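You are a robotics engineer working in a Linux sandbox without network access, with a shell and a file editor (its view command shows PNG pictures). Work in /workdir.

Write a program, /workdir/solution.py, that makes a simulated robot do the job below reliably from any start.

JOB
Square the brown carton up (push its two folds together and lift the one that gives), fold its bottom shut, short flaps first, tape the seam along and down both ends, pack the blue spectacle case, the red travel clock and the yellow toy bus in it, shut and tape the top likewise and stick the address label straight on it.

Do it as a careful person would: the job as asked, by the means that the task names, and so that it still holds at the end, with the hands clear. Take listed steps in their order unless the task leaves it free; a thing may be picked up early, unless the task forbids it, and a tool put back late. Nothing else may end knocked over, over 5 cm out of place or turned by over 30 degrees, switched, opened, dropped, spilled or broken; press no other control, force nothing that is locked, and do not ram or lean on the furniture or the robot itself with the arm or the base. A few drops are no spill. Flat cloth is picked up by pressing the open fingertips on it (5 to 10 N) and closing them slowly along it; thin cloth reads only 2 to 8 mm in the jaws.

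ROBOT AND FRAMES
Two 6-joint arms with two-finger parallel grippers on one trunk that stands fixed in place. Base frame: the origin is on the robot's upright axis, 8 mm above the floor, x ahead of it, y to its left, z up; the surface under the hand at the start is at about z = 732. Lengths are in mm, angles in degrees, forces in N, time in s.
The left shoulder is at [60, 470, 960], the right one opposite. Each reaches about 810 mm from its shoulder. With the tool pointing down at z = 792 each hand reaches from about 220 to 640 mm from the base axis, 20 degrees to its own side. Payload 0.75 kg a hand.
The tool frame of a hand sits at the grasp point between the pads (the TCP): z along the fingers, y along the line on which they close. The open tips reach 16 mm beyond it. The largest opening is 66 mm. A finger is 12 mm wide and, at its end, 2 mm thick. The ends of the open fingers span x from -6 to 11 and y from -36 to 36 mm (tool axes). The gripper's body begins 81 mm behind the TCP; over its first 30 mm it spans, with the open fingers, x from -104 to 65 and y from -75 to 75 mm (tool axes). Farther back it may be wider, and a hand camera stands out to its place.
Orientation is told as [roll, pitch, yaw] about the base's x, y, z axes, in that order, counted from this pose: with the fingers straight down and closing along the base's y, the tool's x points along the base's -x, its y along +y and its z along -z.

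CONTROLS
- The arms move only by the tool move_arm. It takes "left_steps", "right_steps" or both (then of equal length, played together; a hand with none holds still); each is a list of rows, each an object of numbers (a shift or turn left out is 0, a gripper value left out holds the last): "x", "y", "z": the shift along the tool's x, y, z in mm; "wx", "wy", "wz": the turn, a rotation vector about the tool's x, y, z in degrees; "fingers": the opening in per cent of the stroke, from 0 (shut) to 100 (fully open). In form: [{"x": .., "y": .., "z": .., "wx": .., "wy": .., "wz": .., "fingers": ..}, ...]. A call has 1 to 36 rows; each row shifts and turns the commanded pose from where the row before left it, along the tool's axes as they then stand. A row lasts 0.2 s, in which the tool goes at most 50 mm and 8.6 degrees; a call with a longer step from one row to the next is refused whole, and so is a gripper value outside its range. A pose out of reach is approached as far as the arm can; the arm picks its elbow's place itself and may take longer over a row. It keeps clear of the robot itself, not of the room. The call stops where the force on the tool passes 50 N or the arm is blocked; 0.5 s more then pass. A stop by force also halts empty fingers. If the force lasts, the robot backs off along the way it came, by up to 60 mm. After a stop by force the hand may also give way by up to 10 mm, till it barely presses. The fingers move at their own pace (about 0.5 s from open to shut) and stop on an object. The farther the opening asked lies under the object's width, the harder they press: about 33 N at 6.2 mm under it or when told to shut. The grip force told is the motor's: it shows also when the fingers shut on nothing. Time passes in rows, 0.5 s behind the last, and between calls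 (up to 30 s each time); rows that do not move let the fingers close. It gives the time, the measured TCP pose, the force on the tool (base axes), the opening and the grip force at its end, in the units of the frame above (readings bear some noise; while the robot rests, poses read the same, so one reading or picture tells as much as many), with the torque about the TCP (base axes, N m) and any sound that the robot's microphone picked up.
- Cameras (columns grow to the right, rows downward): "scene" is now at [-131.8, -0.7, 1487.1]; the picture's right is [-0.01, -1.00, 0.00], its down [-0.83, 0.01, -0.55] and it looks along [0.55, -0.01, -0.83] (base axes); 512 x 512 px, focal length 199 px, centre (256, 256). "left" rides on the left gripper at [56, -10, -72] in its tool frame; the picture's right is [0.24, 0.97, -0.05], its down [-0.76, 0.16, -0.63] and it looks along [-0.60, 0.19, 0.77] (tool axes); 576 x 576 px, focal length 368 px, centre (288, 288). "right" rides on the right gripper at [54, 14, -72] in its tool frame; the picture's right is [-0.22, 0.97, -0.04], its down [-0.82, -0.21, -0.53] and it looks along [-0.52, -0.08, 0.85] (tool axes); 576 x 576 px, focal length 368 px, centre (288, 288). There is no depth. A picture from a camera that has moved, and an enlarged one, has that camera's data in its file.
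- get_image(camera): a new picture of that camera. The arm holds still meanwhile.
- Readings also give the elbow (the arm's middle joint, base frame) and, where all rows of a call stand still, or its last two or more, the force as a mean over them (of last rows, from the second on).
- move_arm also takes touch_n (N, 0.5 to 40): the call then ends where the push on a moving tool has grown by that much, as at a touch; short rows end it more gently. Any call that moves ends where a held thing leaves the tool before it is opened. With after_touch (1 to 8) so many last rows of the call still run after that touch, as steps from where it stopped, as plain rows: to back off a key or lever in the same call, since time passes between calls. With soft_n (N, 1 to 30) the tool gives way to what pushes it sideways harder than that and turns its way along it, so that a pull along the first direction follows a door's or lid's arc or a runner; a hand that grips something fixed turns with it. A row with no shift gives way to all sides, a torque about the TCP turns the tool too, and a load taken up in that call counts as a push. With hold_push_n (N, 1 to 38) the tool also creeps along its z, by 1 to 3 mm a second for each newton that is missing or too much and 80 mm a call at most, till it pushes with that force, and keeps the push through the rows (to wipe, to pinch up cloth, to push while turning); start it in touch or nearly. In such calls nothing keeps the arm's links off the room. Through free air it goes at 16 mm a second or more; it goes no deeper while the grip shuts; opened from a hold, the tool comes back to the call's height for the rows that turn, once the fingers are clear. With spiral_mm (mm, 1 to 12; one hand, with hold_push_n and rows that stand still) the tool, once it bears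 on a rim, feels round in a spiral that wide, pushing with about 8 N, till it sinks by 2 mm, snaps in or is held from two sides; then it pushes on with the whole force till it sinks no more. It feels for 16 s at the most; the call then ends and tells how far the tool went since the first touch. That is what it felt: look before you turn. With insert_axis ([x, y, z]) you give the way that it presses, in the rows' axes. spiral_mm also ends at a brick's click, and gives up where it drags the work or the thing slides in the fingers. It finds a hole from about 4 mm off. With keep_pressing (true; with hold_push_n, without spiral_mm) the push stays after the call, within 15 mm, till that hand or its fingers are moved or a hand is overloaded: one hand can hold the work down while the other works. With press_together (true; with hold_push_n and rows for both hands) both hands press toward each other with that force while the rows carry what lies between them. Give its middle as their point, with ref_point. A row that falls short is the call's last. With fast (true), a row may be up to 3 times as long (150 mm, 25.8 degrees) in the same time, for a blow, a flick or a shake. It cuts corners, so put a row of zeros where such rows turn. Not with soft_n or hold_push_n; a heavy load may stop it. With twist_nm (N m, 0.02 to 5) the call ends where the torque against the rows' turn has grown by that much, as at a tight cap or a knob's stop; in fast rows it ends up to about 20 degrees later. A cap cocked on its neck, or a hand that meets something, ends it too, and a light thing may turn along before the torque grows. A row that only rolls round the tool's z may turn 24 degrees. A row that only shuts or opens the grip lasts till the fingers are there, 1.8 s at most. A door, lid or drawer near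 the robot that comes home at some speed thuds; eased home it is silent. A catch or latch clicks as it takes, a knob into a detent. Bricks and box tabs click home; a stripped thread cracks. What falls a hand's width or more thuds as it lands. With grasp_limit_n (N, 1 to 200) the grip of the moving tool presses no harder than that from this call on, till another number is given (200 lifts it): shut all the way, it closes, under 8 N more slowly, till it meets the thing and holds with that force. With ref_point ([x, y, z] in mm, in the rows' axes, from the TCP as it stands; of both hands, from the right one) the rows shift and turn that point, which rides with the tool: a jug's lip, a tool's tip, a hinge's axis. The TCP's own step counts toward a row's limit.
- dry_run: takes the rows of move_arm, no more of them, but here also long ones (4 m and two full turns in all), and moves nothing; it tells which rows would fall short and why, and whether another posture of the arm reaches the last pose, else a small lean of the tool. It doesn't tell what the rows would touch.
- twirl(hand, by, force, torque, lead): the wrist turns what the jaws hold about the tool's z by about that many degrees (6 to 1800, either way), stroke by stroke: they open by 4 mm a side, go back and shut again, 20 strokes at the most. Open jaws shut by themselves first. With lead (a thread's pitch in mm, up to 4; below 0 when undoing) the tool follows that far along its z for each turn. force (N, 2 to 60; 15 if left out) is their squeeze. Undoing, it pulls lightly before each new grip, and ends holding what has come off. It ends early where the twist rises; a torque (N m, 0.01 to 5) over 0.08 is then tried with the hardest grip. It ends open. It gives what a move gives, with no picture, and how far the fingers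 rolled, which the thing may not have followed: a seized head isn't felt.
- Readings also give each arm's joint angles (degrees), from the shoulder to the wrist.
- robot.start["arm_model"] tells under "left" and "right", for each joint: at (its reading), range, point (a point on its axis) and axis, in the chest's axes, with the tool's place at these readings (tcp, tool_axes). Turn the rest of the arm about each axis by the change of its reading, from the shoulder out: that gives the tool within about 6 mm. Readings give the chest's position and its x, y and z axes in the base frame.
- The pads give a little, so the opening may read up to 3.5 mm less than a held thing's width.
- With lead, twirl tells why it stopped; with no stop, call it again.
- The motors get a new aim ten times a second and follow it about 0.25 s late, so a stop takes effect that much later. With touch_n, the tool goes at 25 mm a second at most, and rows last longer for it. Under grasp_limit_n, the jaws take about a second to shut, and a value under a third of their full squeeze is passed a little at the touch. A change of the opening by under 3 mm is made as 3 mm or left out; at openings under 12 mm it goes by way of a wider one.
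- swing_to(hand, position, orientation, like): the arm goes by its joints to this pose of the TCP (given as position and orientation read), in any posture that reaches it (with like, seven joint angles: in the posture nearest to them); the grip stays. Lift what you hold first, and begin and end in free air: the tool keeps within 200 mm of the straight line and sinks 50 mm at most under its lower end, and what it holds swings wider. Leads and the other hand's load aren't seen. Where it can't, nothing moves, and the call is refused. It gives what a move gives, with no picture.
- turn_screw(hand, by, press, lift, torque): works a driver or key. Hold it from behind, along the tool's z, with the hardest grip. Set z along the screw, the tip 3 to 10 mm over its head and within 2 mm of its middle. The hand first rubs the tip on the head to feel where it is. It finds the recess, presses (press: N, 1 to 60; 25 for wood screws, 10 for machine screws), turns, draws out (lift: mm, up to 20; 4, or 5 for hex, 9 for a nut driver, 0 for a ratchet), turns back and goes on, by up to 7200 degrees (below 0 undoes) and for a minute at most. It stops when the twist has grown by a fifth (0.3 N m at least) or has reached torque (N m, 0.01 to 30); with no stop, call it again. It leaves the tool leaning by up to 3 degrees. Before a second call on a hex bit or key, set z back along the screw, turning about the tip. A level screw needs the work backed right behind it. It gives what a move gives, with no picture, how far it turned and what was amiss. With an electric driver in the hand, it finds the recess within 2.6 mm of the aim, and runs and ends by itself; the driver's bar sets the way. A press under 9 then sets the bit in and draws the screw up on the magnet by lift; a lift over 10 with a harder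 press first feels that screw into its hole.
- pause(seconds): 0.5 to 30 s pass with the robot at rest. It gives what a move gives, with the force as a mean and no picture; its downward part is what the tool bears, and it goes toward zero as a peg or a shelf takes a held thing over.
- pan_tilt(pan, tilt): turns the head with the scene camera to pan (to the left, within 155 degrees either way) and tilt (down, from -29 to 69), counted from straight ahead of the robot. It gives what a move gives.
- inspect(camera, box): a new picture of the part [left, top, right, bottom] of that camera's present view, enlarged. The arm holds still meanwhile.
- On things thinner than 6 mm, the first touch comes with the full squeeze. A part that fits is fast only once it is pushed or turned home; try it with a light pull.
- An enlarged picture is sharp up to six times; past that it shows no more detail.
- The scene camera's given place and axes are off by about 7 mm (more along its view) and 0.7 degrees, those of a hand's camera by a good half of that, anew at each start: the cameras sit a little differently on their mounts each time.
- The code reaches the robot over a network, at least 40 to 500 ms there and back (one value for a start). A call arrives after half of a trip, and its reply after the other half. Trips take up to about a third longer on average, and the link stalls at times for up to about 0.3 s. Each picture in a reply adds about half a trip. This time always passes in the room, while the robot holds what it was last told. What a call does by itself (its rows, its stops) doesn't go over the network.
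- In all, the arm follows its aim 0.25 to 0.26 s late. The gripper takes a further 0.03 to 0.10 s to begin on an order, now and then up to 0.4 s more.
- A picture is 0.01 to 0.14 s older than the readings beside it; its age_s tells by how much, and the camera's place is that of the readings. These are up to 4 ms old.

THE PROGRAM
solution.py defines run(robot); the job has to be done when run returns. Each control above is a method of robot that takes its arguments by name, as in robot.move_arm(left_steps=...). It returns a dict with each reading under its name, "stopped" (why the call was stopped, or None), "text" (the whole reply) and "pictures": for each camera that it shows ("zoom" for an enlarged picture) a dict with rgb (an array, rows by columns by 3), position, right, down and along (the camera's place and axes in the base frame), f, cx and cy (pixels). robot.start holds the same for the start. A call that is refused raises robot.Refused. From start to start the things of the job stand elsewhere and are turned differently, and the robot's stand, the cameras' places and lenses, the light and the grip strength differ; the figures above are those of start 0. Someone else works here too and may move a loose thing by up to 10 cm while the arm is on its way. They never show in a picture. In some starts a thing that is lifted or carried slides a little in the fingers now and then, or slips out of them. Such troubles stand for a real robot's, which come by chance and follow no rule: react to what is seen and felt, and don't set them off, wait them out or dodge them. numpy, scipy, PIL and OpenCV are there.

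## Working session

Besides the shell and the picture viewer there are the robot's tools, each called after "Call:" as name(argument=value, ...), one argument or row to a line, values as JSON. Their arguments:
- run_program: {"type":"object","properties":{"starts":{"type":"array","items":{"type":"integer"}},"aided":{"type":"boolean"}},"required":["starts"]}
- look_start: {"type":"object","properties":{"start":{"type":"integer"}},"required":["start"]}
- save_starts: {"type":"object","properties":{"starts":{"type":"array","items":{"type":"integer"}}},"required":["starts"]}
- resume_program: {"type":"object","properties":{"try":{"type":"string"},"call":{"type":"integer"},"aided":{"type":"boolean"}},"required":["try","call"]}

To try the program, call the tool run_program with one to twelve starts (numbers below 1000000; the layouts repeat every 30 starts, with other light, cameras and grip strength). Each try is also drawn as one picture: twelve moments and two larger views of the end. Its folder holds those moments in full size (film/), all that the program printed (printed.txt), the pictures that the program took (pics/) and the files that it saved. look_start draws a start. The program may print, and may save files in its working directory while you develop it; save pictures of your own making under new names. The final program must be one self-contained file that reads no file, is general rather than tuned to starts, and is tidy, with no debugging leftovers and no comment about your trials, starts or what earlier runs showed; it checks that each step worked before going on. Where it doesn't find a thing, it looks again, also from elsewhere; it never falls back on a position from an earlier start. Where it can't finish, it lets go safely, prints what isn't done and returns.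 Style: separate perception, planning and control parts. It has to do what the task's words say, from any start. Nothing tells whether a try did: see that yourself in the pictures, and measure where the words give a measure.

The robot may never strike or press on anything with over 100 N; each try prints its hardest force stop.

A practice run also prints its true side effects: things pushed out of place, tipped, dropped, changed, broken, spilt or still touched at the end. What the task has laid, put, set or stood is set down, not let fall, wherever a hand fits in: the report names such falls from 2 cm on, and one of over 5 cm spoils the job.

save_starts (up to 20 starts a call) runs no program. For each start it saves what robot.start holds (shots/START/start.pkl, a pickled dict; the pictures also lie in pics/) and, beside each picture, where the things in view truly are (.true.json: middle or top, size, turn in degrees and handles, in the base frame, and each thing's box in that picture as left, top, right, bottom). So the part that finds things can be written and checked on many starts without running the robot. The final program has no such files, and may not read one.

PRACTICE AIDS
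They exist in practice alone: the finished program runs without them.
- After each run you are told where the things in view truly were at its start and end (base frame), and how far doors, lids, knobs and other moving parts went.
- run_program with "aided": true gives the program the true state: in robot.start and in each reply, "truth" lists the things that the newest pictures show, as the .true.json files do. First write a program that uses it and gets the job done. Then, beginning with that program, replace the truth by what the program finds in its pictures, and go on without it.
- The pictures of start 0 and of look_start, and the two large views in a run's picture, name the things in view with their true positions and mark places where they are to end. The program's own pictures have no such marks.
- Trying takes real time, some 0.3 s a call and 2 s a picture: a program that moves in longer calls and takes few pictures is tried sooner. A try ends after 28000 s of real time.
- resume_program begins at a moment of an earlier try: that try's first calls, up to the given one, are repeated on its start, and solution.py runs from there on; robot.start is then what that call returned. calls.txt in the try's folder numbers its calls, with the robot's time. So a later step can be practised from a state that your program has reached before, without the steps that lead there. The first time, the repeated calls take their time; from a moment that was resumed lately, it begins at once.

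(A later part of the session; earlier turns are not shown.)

```bash
cd /workdir; cat build.py; cat src/y_main.py; grep -n "log(" src/[a-y]*.py | cut -c1-170; cd dev; OMP_NUM_THREADS=1 python3 sim.py : all | grep -E "TROUBLE|HIT|REACH|JUMP|Error"; cd ..; python3 build.py :
```

```text
"""build.py final | build.py step,step,... [RUN CHECKPOINT] [extra.py]"""
import sys,glob,zlib,base64,re
a=sys.argv[1:]; extra=''.join(open(x).read() for x in a if x.endswith('.py')); a=[x for x in a if not x.endswith('.py')]
s=''.join(open(f).read() for f in sorted(glob.glob('/workdir/src/[a-y]_*.py')))
if a[0]!='final':
    st=[]
    for g,cp in zip(a[1::2],a[2::2]):
        for d in sorted(glob.glob(f'/workdir/runs/{g}')):
            st.append(base64.b64encode(zlib.compress(open(f'{d}/cp_{cp}.pkl','rb').read())).decode())
            print(d,re.findall(f'== {cp} done (#\\d+)',open(d+'/log.txt').read()))
    s+=open('/workdir/src/z_dev.py').read()+extra+f'\nSTATE={st!r}\n'
    if ':' in a[0]:
        lo,hi=a[0].split(':'); s+=f'_N=[n for n,_ in Job.STEPS]\nDEV_STEPS=_N[_N.index({lo!r}) if {lo!r} else 0:_N.index({hi!r})+1 if {hi!r} else None]\n'
    else: s+=f'DEV_STEPS={a[0].split(",")!r}\n'
open('/workdir/solution.py','w').write(s.rstrip()+'\n'); compile(s,'solution.py','exec')
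class Job(Labelling):
    """The steps of the job in their order."""

    STEPS = [('get_ready', 'finding the things'),
             ('square_up', 'squaring the carton up'),
             ('stand_up', 'standing it up'),
             ('shut_bottom', 'folding its bottom shut'),
             ('tape_bottom', 'taping the bottom'),
             ('turn_over', 'turning it over'),
             ('spread_flaps', 'spreading its top flaps'),
             ('pack', 'packing the spectacle case, the toy bus and the travel clock'),
             ('shut_top', 'folding the top shut'),
             ('tape_top', 'taping the top'),
             ('stick_label', 'sticking the address label on')]

    shut_top = shut_bottom = Folding.fold_shut
    tape_top = tape_bottom = Taping.tape_seam

    def lower_loads(self):
        for side in list(self.held):
            arm = self.arms[side]
            self.rig.move(step=5, touch_n=8, **{side: arm.aim.shifted((self.scene.table - arm.tip[2]) * UP)})
            self.release(side, min(arm.width + 12, WIDEST))
            self.withdraw(side, 80)

    def let_go(self):
        """Put down what the hands hold and take them clear, as far as that can be done."""
        parking = [functools.partial(self.park, side) for side in SIDES]
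        for action in [self.back_off, self.put_gun_down, self.lower_loads, self.back_off, *parking]:
            with contextlib.suppress(Trouble, self.rig.robot.Refused):
                action()


def run(robot):
    job = Job(robot)
    for done, (step, _) in enumerate(Job.STEPS):
        try:
            getattr(job, step)()
        except (Trouble, robot.Refused) as trouble:
            if done:
                job.let_go()
            print(f'Stopped, since {trouble}. Not done: ' + '; '.join(text for _, text in Job.STEPS[done:]) + '.')
            return
    print('The parcel is packed, taped and labelled.')
src/c_picture.py:104:    level = np.log(bright + 12)
src/d_match.py:61:        level = np.log(cv2.GaussianBlur(picture.rgb.astype(np.float32), (0, 0), 0.9) + 30)
src/d_match.py:161:        level = np.log(cv2.GaussianBlur(picture.rgb.astype(np.float32), (0, 0), 1.0) + 12)
src/g_scene.py:19:    log('tape', f0(100 * np.percentile(contrast, (0, 50, 100))))
src/g_scene.py:116:        log('there', round(quality, 2), round(length))
src/g_scene.py:123:        log('fits', [each and round(each.score, 2) for each in found])
src/g_scene.py:129:        log('found', kind.name, thing and (f0(thing.middle), round(thing.pose.yaw), round(thing.score, 2)))
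src/g_scene.py:165:        log('gun', f1(values), round(score, 2))
src/g_scene.py:214:        log('packed', [int(v.sum()) for v in shown.values()])
src/g_scene.py:222:        log('label', label and (f1(guess.local(label.pose.p)), round(label.pose.yaw - guess.yaw, 1), round(label.score, 2)))
src/n_hands.py:247:            log('site', f0([*place.base.p[:2], place.base.yaw]), *[k.name.split()[1] for k in in_the_way])
src/p_job.py:47:        log('felt', f1(list(table.values())))
src/p_job.py:63:            log('room', round(plan.slack, 2), f0([*(amid(place).p - amid(carton).p)[:2], place.base.yaw - carton.base.yaw]), *[k.name.split()[1] for k in 
src/p_job.py:101:            log('height', round(error, 1))
src/p_job.py:117:            log('span', force, round(excess, 1))
src/r_job.py:29:        log('sunk', round(sunk, 1), f0(felt.at(ROLLER) - arm.pose.at(arm.load.contact)))
22 11s sim1118 [395, -90, -44]   HIT left plate pack>pack_item>put_aside>pull_nearer>drag>advance
23 10s sim1103 [395, -90, -44]   HIT left label square_up>make_room>slide_flat_carton>feel_table
```

```bash
cd /workdir; cat > tmp/e.py <<'E'
import sys; sys.path.insert(0,'/workdir/dev')
from sub import *
between('i_','def plan_sliding(scene, place):','DRAG_PUSH =','''def plan_slide(scene, end, force, all_offsets):
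    """The flat carton with its middle slid to a frame, and goals for the hands that push at its ends to get it there."""
    @functools.lru_cache(maxsize=None)
    def shove(side, offset):
        edge = upright(-SIDES[side] * (LENGTH + WIDTH) / 2, offset, 0, 90 - 90 * SIDES[side])
        return plan_shove(scene, side, [start.toward(end, share) @ edge for share in np.linspace(0, 1, 5)], force)

    carton, start = scene.carton, amid(scene.carton)
    if not can_slide(carton, end, Blocks(scene.boxes())):
        return Choice(None, 0.0)
    best = best_of(all_offsets, least(lambda offsets: (1.5 * shove(*each).slack - 0.3 for each in offsets.items())))
    moved = carton._replace(base=end @ start.inverse() @ carton.base)
    return best and Choice((moved, {side: shove(side, offset).option for side, offset in best.option.items()}), best.slack)


def plan_sliding(scene, place):
    """Both hands slide the flat carton as far toward a place as they can. Till the left gets at it, the right pushes it along."""
    start, offsets = amid(scene.carton), either_way(90, 30)
    pairs = [{'left': offset, 'right': offset + skew} for offset, skew in around(offsets, offsets) if offset + skew in offsets]
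    by_both = (plan_slide(scene, start.toward(amid(place), share) @ upright(back, 0, 0, 0), 4.0, pairs)
               for share, back in ((1, 0), (1, 20), (0.6, 0), (1, 50), (0.6, 40), (0.3, 0), (0.3, 30)))
    by_one = (plan_slide(scene, start @ upright(-60, -offset / 3, 0, 0), 0.0, [{'right': offset}]) for offset in offsets)
    best = best_of(by_both, lambda choice: choice.slack) or best_of(by_one, lambda choice: choice.slack)
    return best.option or best


''')
E
python3 tmp/e.py; cd dev; time OMP_NUM_THREADS=1 python3 ../tmp/t2.py | grep '|'; OMP_NUM_THREADS=1 python3 sim.py : 22 -v | tail -22
```

```text
4 3.9s 0.19 rest[28, 37] l y-2 [-50, 8, 90] r y-2 [90, 8, -90] | 0.6s 1.00 rest[20, 0] l y25 [-109, 8, 90] r y26 [71, 8, 90]
9 0.3s 0.78 rest[20, 0] l y-35 [-80, 43, -90] r y-27 [60, 20, 90] | 0.1s 0.95 rest[0, 0] l y3 [-40, 43, -90] r y3 [60, 20, 90]
11 0.9s 1.00 rest[19, 13] r y-3 [117, 20, 90] | 0.1s 0.93 rest[0, 0] l y-28 [-56, 32, -90] r y-32 [124, 20, 90]
15 1.3s 1.00 rest[108, 21] r y31 [149, 20, 90] | 1.1s 1.00 rest[50, 21] r y1 [149, 32, 90] | 0.7s 0.95 rest[0, 0] l y-65 [-101, 43, -90] r y-29 [160, 32, 90]
23 1.0s 0.03 rest[25, 16] l y-62 [-32, 20, 90] r y-64 [68, 8, 90] | 0.1s 1.00 rest[0, 0] l y-28 [-55, 32, 90] r y-35 [85, 20, 90] | HIT left label make_room>slide_flat_carton>feel_table
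24 0.5s 0.10 rest[46, 39] l y-61 [-33, 32, 90] r y-25 [67, 20, 90] | 0.0s 1.00 rest[0, 0] l y-27 [-62, 32, 90] r y-35 [78, 20, 90]
26 3.1s 0.46 rest[39, 2] l y85 [-2, 8, 180] r y85 [98, 20, 90] | 0.0s 1.00 rest[0, 0] l y-5 [-86, 20, -90] r y-5 [94, 20, 90]
27 0.2s 0.87 rest[20, 0] l y5 [-86, 20, 90] r y-1 [15, 8, -90] | 0.2s 0.87 rest[0, 0] l y5 [-85, 20, 90] r y-1 [15, 8, -90]
sunk 0.0 [0, 0, 0]
== tape_bottom [365, -90] -44
site [319, -17, -44]
site [395, -90, -44]
== turn_over [395, -90] -44
== spread_flaps [395, -90] -44
Once more, since the spectacle case had to be pulled nearer.
Once more, since the spectacle case had to be pulled nearer.
Once more, since the spectacle case had to be laid ready.
== pack [395, -90] -44
== shut_top [395, -90] -44
sunk -0.0 [0, 0, 0]
sunk -0.0 [0, 0, 0]
sunk -0.0 [0, 0, 0]
sunk -0.0 [0, 0, 0]
sunk -0.0 [0, 0, 0]
sunk -0.0 [0, 0, 0]
sunk 0.0 [0, 0, 0]
sunk 0.0 [0, 0, 0]
== tape_top [395, -90] -44
== stick_label [395, -90] -44
22 10s sim1118 [395, -90, -44]   HIT left plate pack>pack_item>put_aside>pull_nearer>drag>advance
real	0m29.717s
user	0m57.145s
sys	0m0.161s
```

```bash
cd /workdir; cat > tmp/e.py <<'E'
import sys; sys.path.insert(0,'/workdir/dev')
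from sub import *
between('i_','def plan_slide(scene, end, force, all_offsets):','DRAG_PUSH =','''def plan_slide(scene, end, force, options):
    """The flat carton with its middle slid to a frame, and goals for the hands that get it there.

    An option tells where on the edge and which way each hand pushes, as (x, y, z, heading) from the carton's middle."""
    @functools.lru_cache(maxsize=None)
    def shove(side, spot):
        frames = [start.toward(end, share) @ upright(*spot) for share in np.linspace(0, 1, 5)]
        return plan_shove(scene, side, frames, force)

    carton, start = scene.carton, amid(scene.carton)
    if not can_slide(carton, end, Blocks(scene.boxes())):
        return Choice(None, 0.0)
    best = best_of(options, least(lambda spots: (1.5 * shove(*each).slack - 0.3 for each in spots.items())))
    moved = carton._replace(base=end @ start.inverse() @ carton.base)
    return best and Choice((moved, {side: shove(side, spot).option for side, spot in best.option.items()}), best.slack)


def nudged(start, spot):
    """Where the flat carton's middle gets to when a finger pushes square to its edge for a short way."""
    push = upright(*spot)
    lever = np.cross(push.p, push.R[:, 0])[2]
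    travel = 60 / (1 + abs(lever) / 150)
    return start @ upright(*(travel * push.R[:, 0]), np.degrees(lever * travel / FRICTION_RADIUS ** 2))


def plan_sliding(scene, place):
    """How to bring the flat carton toward a place: clamped by its ends or, where that is cramped, nudged by one hand."""
    def distance(frame):
        return np.dot(frame.gap(amid(place)), (1, 3))

    start, half, offsets = amid(scene.carton), (LENGTH + WIDTH) / 2, either_way(90, 30)
    clamps = [{'left': (-half, y, 0, 0), 'right': (half, y + skew, 0, 180)}
              for y, skew in around(offsets, offsets) if y + skew in offsets]
    stages = ((1, 0), (0.6, 0), (1, 30), (0.6, 40), (0.3, 0), (0.3, 30))
    clamped = best_choice(plan_slide(scene, start.toward(amid(place), share) @ upright(back, 0, 0, 0), 4.0, clamps)
                          for share, back in stages)
    if clamped.slack > 0.4:
        return clamped
    spots = [(half, y, 0, 180) for y in offsets]
    spots += [(x, -sign * (DEPTH / 2 + FLAP), 0, 90 * sign) for x in either_way(150, 50) for sign in (1, -1)]
    gains = {spot: distance(start) - distance(nudged(start, spot)) for spot in spots}
    return best_choice(plan_slide(scene, nudged(start, spot), 0.0, [{'right': spot}])
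                       for spot in sorted(spots, key=gains.get, reverse=True) if gains[spot] > 20) or clamped


''')
sub('i_','def amid(carton):','FRICTION_RADIUS = 115.0     # of the flat carton on the table\n\n\ndef amid(carton):')
sub('h_','def least(slacks):','''def best_choice(choices):
    best = best_of(choices, lambda choice: choice.slack)
    return best.option or best


def least(slacks):''')
E
python3 tmp/e.py; grep -n "choice: choice.slack\|plan: plan.slack" src/*.py; cd dev; time OMP_NUM_THREADS=1 python3 ../tmp/t2.py | grep '|'
```

```text
src/h_plan.py:43:    best = best_of(choices, lambda choice: choice.slack)
4 2.6s 0.86 rest[29, 34] r y126 [62, 32, -90] | 3.9s 0.71 rest[30, 11] l y92 [-70, 8, 90] r y63 [30, 8, 90] | 0.0s 1.00 rest[0, 0] l y-3 [-138, 8, -90] r y-5 [82, 20, 90]
9 0.3s 0.78 rest[30, 0] l y-35 [-80, 43, -90] r y-27 [60, 20, 90] | 0.3s 0.79 rest[30, 0] l y-35 [-80, 43, -90] r y-27 [60, 20, 90] | 0.3s 0.79 rest[30, 0] l y-35 [-80, 43, -90] r y-27 [60, 20, 90] | 0.3s 0.79 rest[30, 0] l y-25 [-80, 43, -90] r y-27 [60, 20, 90] | 0.4s 0.79 rest[30, 0] l y-35 [-80, 43, -90] r y-27 [60, 20, 90] | 0.3s 0.79 rest[30, 0] l y-35 [-80, 43, -90] r y-27 [60, 20, 90] | 0.3s 0.79 rest[30, 0] l y-35 [-80, 43, -90] r y-27 [60, 20, 90] | 0.4s 0.79 rest[30, 0] l y-35 [-80, 43, -90] r y-27 [60, 20, 90] | 0.4s 0.79 rest[30, 0] l y-35 [-80, 43, -90] r y-27 [60, 20, 90] | 0.4s 0.79 rest[30, 0] l y-35 [-80, 43, -90] r y-27 [60, 20, 90] | 0.4s 0.79 rest[30, 0] l y-35 [-80, 43, -90] r y-27 [60, 20, 90] | 0.3s 0.79 rest[30, 0] l y-35 [-80, 43, -90] r y-27 [60, 20, 90] | 0.4s 0.79 rest[30, 0] l y-35 [-80, 43, -90] r y-27 [60, 20, 90] | 0.4s 0.79 rest[30, 0] l y-35 [-80, 43, -90] r y-27 [60, 20, 90]
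11 0.8s 1.00 rest[34, 2] r y55 [83, 20, 90] | 0.2s 0.91 rest[21, 1] l y3 [-51, 43, -90] r y-5 [89, 20, 90]
15 0.9s 1.00 rest[123, 10] r y65 [75, 8, -90] | 0.9s 1.00 rest[77, 3] r y25 [83, 20, 90] | 2.0s 0.47 rest[0, 0] l y-35 [-92, 43, -90] r y-33 [128, 20, 90]
18 0.2s 0.94 rest[13, 0] l y-27 [-56, 32, 90] r y-27 [44, 20, 90] | 0.1s 0.94 rest[5, 0] l y-27 [-55, 20, 90] r y-27 [45, 20, 90] | 0.0s 1.00 rest[0, 0] l y3 [-55, 32, 90] r y3 [45, 20, 90]
23 0.8s 0.87 rest[35, 24] r y-125 [-66, 8, 90] | 1.0s 0.88 rest[6, 17] l y-57 [-65, 20, -90] r y-65 [75, 20, 90] | 1.2s 1.00 rest[4, 12] l y-27 [-59, 32, 90] r y-35 [81, 20, 90] | 0.1s 1.00 rest[2, 5] l y3 [-53, 32, 90] r y3 [47, 20, 90] | 0.1s 1.00 rest[1, 2] l y-25 [-88, 32, 90] r y-27 [52, 20, 90]
24 0.6s 1.00 rest[58, 45] r y55 [64, 8, 90] | 2.5s 1.00 rest[21, 35] r y-122 [-15, 20, -90] | 1.4s 1.00 rest[23, 11] r y-124 [-41, 20, -90] | 2.1s 0.49 rest[16, 8] l y-57 [-39, 20, -90] r y-33 [141, 20, 90] | 1.4s 0.75 rest[11, 5] l y-65 [-76, 20, 90] r y-59 [-176, 32, 90]
26 2.9s 0.46 rest[39, 2] l y85 [-2, 8, 180] r y85 [98, 20, 90] | 0.0s 1.00 rest[0, 0] l y-5 [-86, 20, -90] r y-5 [94, 20, 90]
real	0m39.214s
user	1m16.520s
sys	0m0.119s
```

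```bash
cd /workdir; cat > tmp/e.py <<'E'
import sys; sys.path.insert(0,'/workdir/dev')
from sub import *
between('i_','def plan_sliding(scene, place):','DRAG_PUSH =','''def plan_sliding(scene, place):
    """How to bring the flat carton toward a place: clamped by its ends or, where that is cramped, nudged by one hand."""
    def gain(frame):
        return np.dot(np.subtract(start.gap(goal), frame.gap(goal)), (1, 3))

    start, goal, half, offsets = amid(scene.carton), amid(place), (LENGTH + WIDTH) / 2, either_way(90, 30)
    clamps = [{'left': (-half, y, 0, 0), 'right': (half, y + skew, 0, 180)}
              for y, skew in around(offsets, offsets) if y + skew in offsets]
    spots = [(half, y, 0, 180) for y in offsets]
    spots += [(x, -sign * (DEPTH / 2 + FLAP), 0, 90 * sign) for x in either_way(150, 50) for sign in (1, -1)]
    stages = [(start.toward(goal, share) @ upright(back, 0, 0, 0), 4.0, clamps)
              for share, back in ((0.6, 0), (1, 30), (0.6, 40), (0.3, 0), (0.3, 30))]
    stages += sorted(((nudged(start, spot), 0.0, [{'right': spot}]) for spot in spots), key=lambda stage: -gain(stage[0]))
    stages = [(goal, 4.0, clamps)] + [stage for stage in stages if gain(stage[0]) > 15]
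    best = best_of((plan_slide(scene, *stage) for stage in stages), lambda choice: choice.slack / 0.45)
    return best.option or best


''')
sub('h_','''def best_choice(choices):
    best = best_of(choices, lambda choice: choice.slack)
    return best.option or best


def least(slacks):''','def least(slacks):')
E
python3 tmp/e.py; cd dev; time OMP_NUM_THREADS=1 python3 ../tmp/t2.py | grep '|'
cat > ../tmp/t4.py <<'E'
import sys; sys.path.insert(0,'/workdir/dev'); sys.argv=['x','x','x']
from sim import *
def one(k):
    st=k%30; job=make(st); sc=job.scene; out=[]; rng=np.random.default_rng(k)
    for _ in range(50):
        c=sc.carton._replace(base=sc.carton.base.shifted(rot_z(rng.uniform(0,360))@EX*rng.uniform(40,100)))
        if Blocks(sc.boxes()).gaps(c.outline()).min()>3 and sc.edge_distance(c.outline()).min()>0: sc.carton=c; break
    [job.rig.swing(h,PARKED[h]) for h in SIDES]
    real=lib.plan_sliding
    def spy(scene,place):
        p=real(scene,place); out.append(f'{p.slack:.2f}'+(''.join(h[0] for h in p.option[1]) if p else '')); return p
    lib.plan_sliding=spy
    try: job.make_room()
    except Trouble as e: out.append(repr(e)+str(f0([*sc.carton.base.p,sc.carton.base.yaw])))
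    finally: lib.plan_sliding=real
    return k,out+list(dict.fromkeys(job.rig.robot.notes))
import multiprocessing as mp
for st,o in mp.Pool(2).imap(one,range(60)):
    if len(o)>2 or any(len(x)>8 for x in o): print(st,' '.join(o))
E
time OMP_NUM_THREADS=1 python3 ../tmp/t4.py
```

```text
4 2.8s 0.86 rest[29, 34] r y126 [62, 32, -90] | 2.9s 0.32 rest[12, 11] l y-91 [-30, 20, -90] r y-32 [110, 20, 90] | 0.1s 0.84 rest[0, 0] l y-1 [-16, 20, 90] r y-5 [84, 20, 90]
11 0.7s 1.00 rest[34, 2] r y55 [83, 20, 90] | 0.1s 0.61 rest[0, 0] l y3 [-51, 43, -90] r y-5 [89, 20, 90]
15 0.9s 0.67 rest[129, 6] r y93 [36, 20, 90] | 0.8s 1.00 rest[83, 0] r y33 [47, 20, 90] | 0.7s 1.00 rest[52, 0] r y-5 [90, 20, 90] | 0.0s 1.00 rest[0, 0] l y-5 [-90, 32, -90] r y-5 [90, 20, 90]
23 0.9s 0.87 rest[35, 24] r y-125 [-66, 8, 90] | 1.1s 0.88 rest[6, 17] l y-57 [-65, 20, -90] r y-65 [75, 20, 90] | 0.9s 0.34 rest[30, 0] l y-28 [-53, 32, 90] r y-25 [87, 20, -90] | 0.0s 0.82 rest[0, 0] l y3 [-45, 32, -90] r y-5 [95, 20, 90]
24 0.6s 0.40 rest[57, 42] r y90 [-14, 32, -90] | 1.3s 1.00 rest[23, 32] r y-122 [-12, 20, -90] | 1.2s 1.00 rest[21, 7] r y-124 [-37, 20, -90] | 1.0s 0.35 rest[9, 3] l y-65 [-75, 20, -90] r y-59 [-175, 20, 90] | 0.6s 0.25 rest[0, 0] l y3 [-31, 32, 90] r y-5 [109, 20, 90]
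26 3.0s 0.46 rest[39, 2] l y85 [-2, 8, 180] r y85 [98, 20, 90] | 0.0s 1.00 rest[0, 0] l y-5 [-86, 20, -90] r y-5 [94, 20, 90]
4 0.00 Cramped('there is no room for the hands')[574, 19, 743, -138]
15 1.00r 1.00r 1.00r 1.00lr
23 0.35lr 0.35lr 1.00lr
24 1.00r 0.37lr 0.43lr 0.44lr 0.18lr
29 0.19lr HIT left label make_room>slide_flat_carton>feel_table
34 0.00 Cramped('there is no room for the hands')[568, 22, 743, -138]
41 1.00r 1.00r 1.00lr
45 1.00r 0.50r 1.00r 1.00lr
54 1.00r 1.00r 1.00r 0.82lr 0.31lr 0.49lr
real	0m31.417s
user	1m0.346s
sys	0m0.110s

real	1m7.812s
user	2m12.042s
sys	0m0.160s
```

```bash
cd /workdir; python3 build.py :
```

```text
(no output)
```

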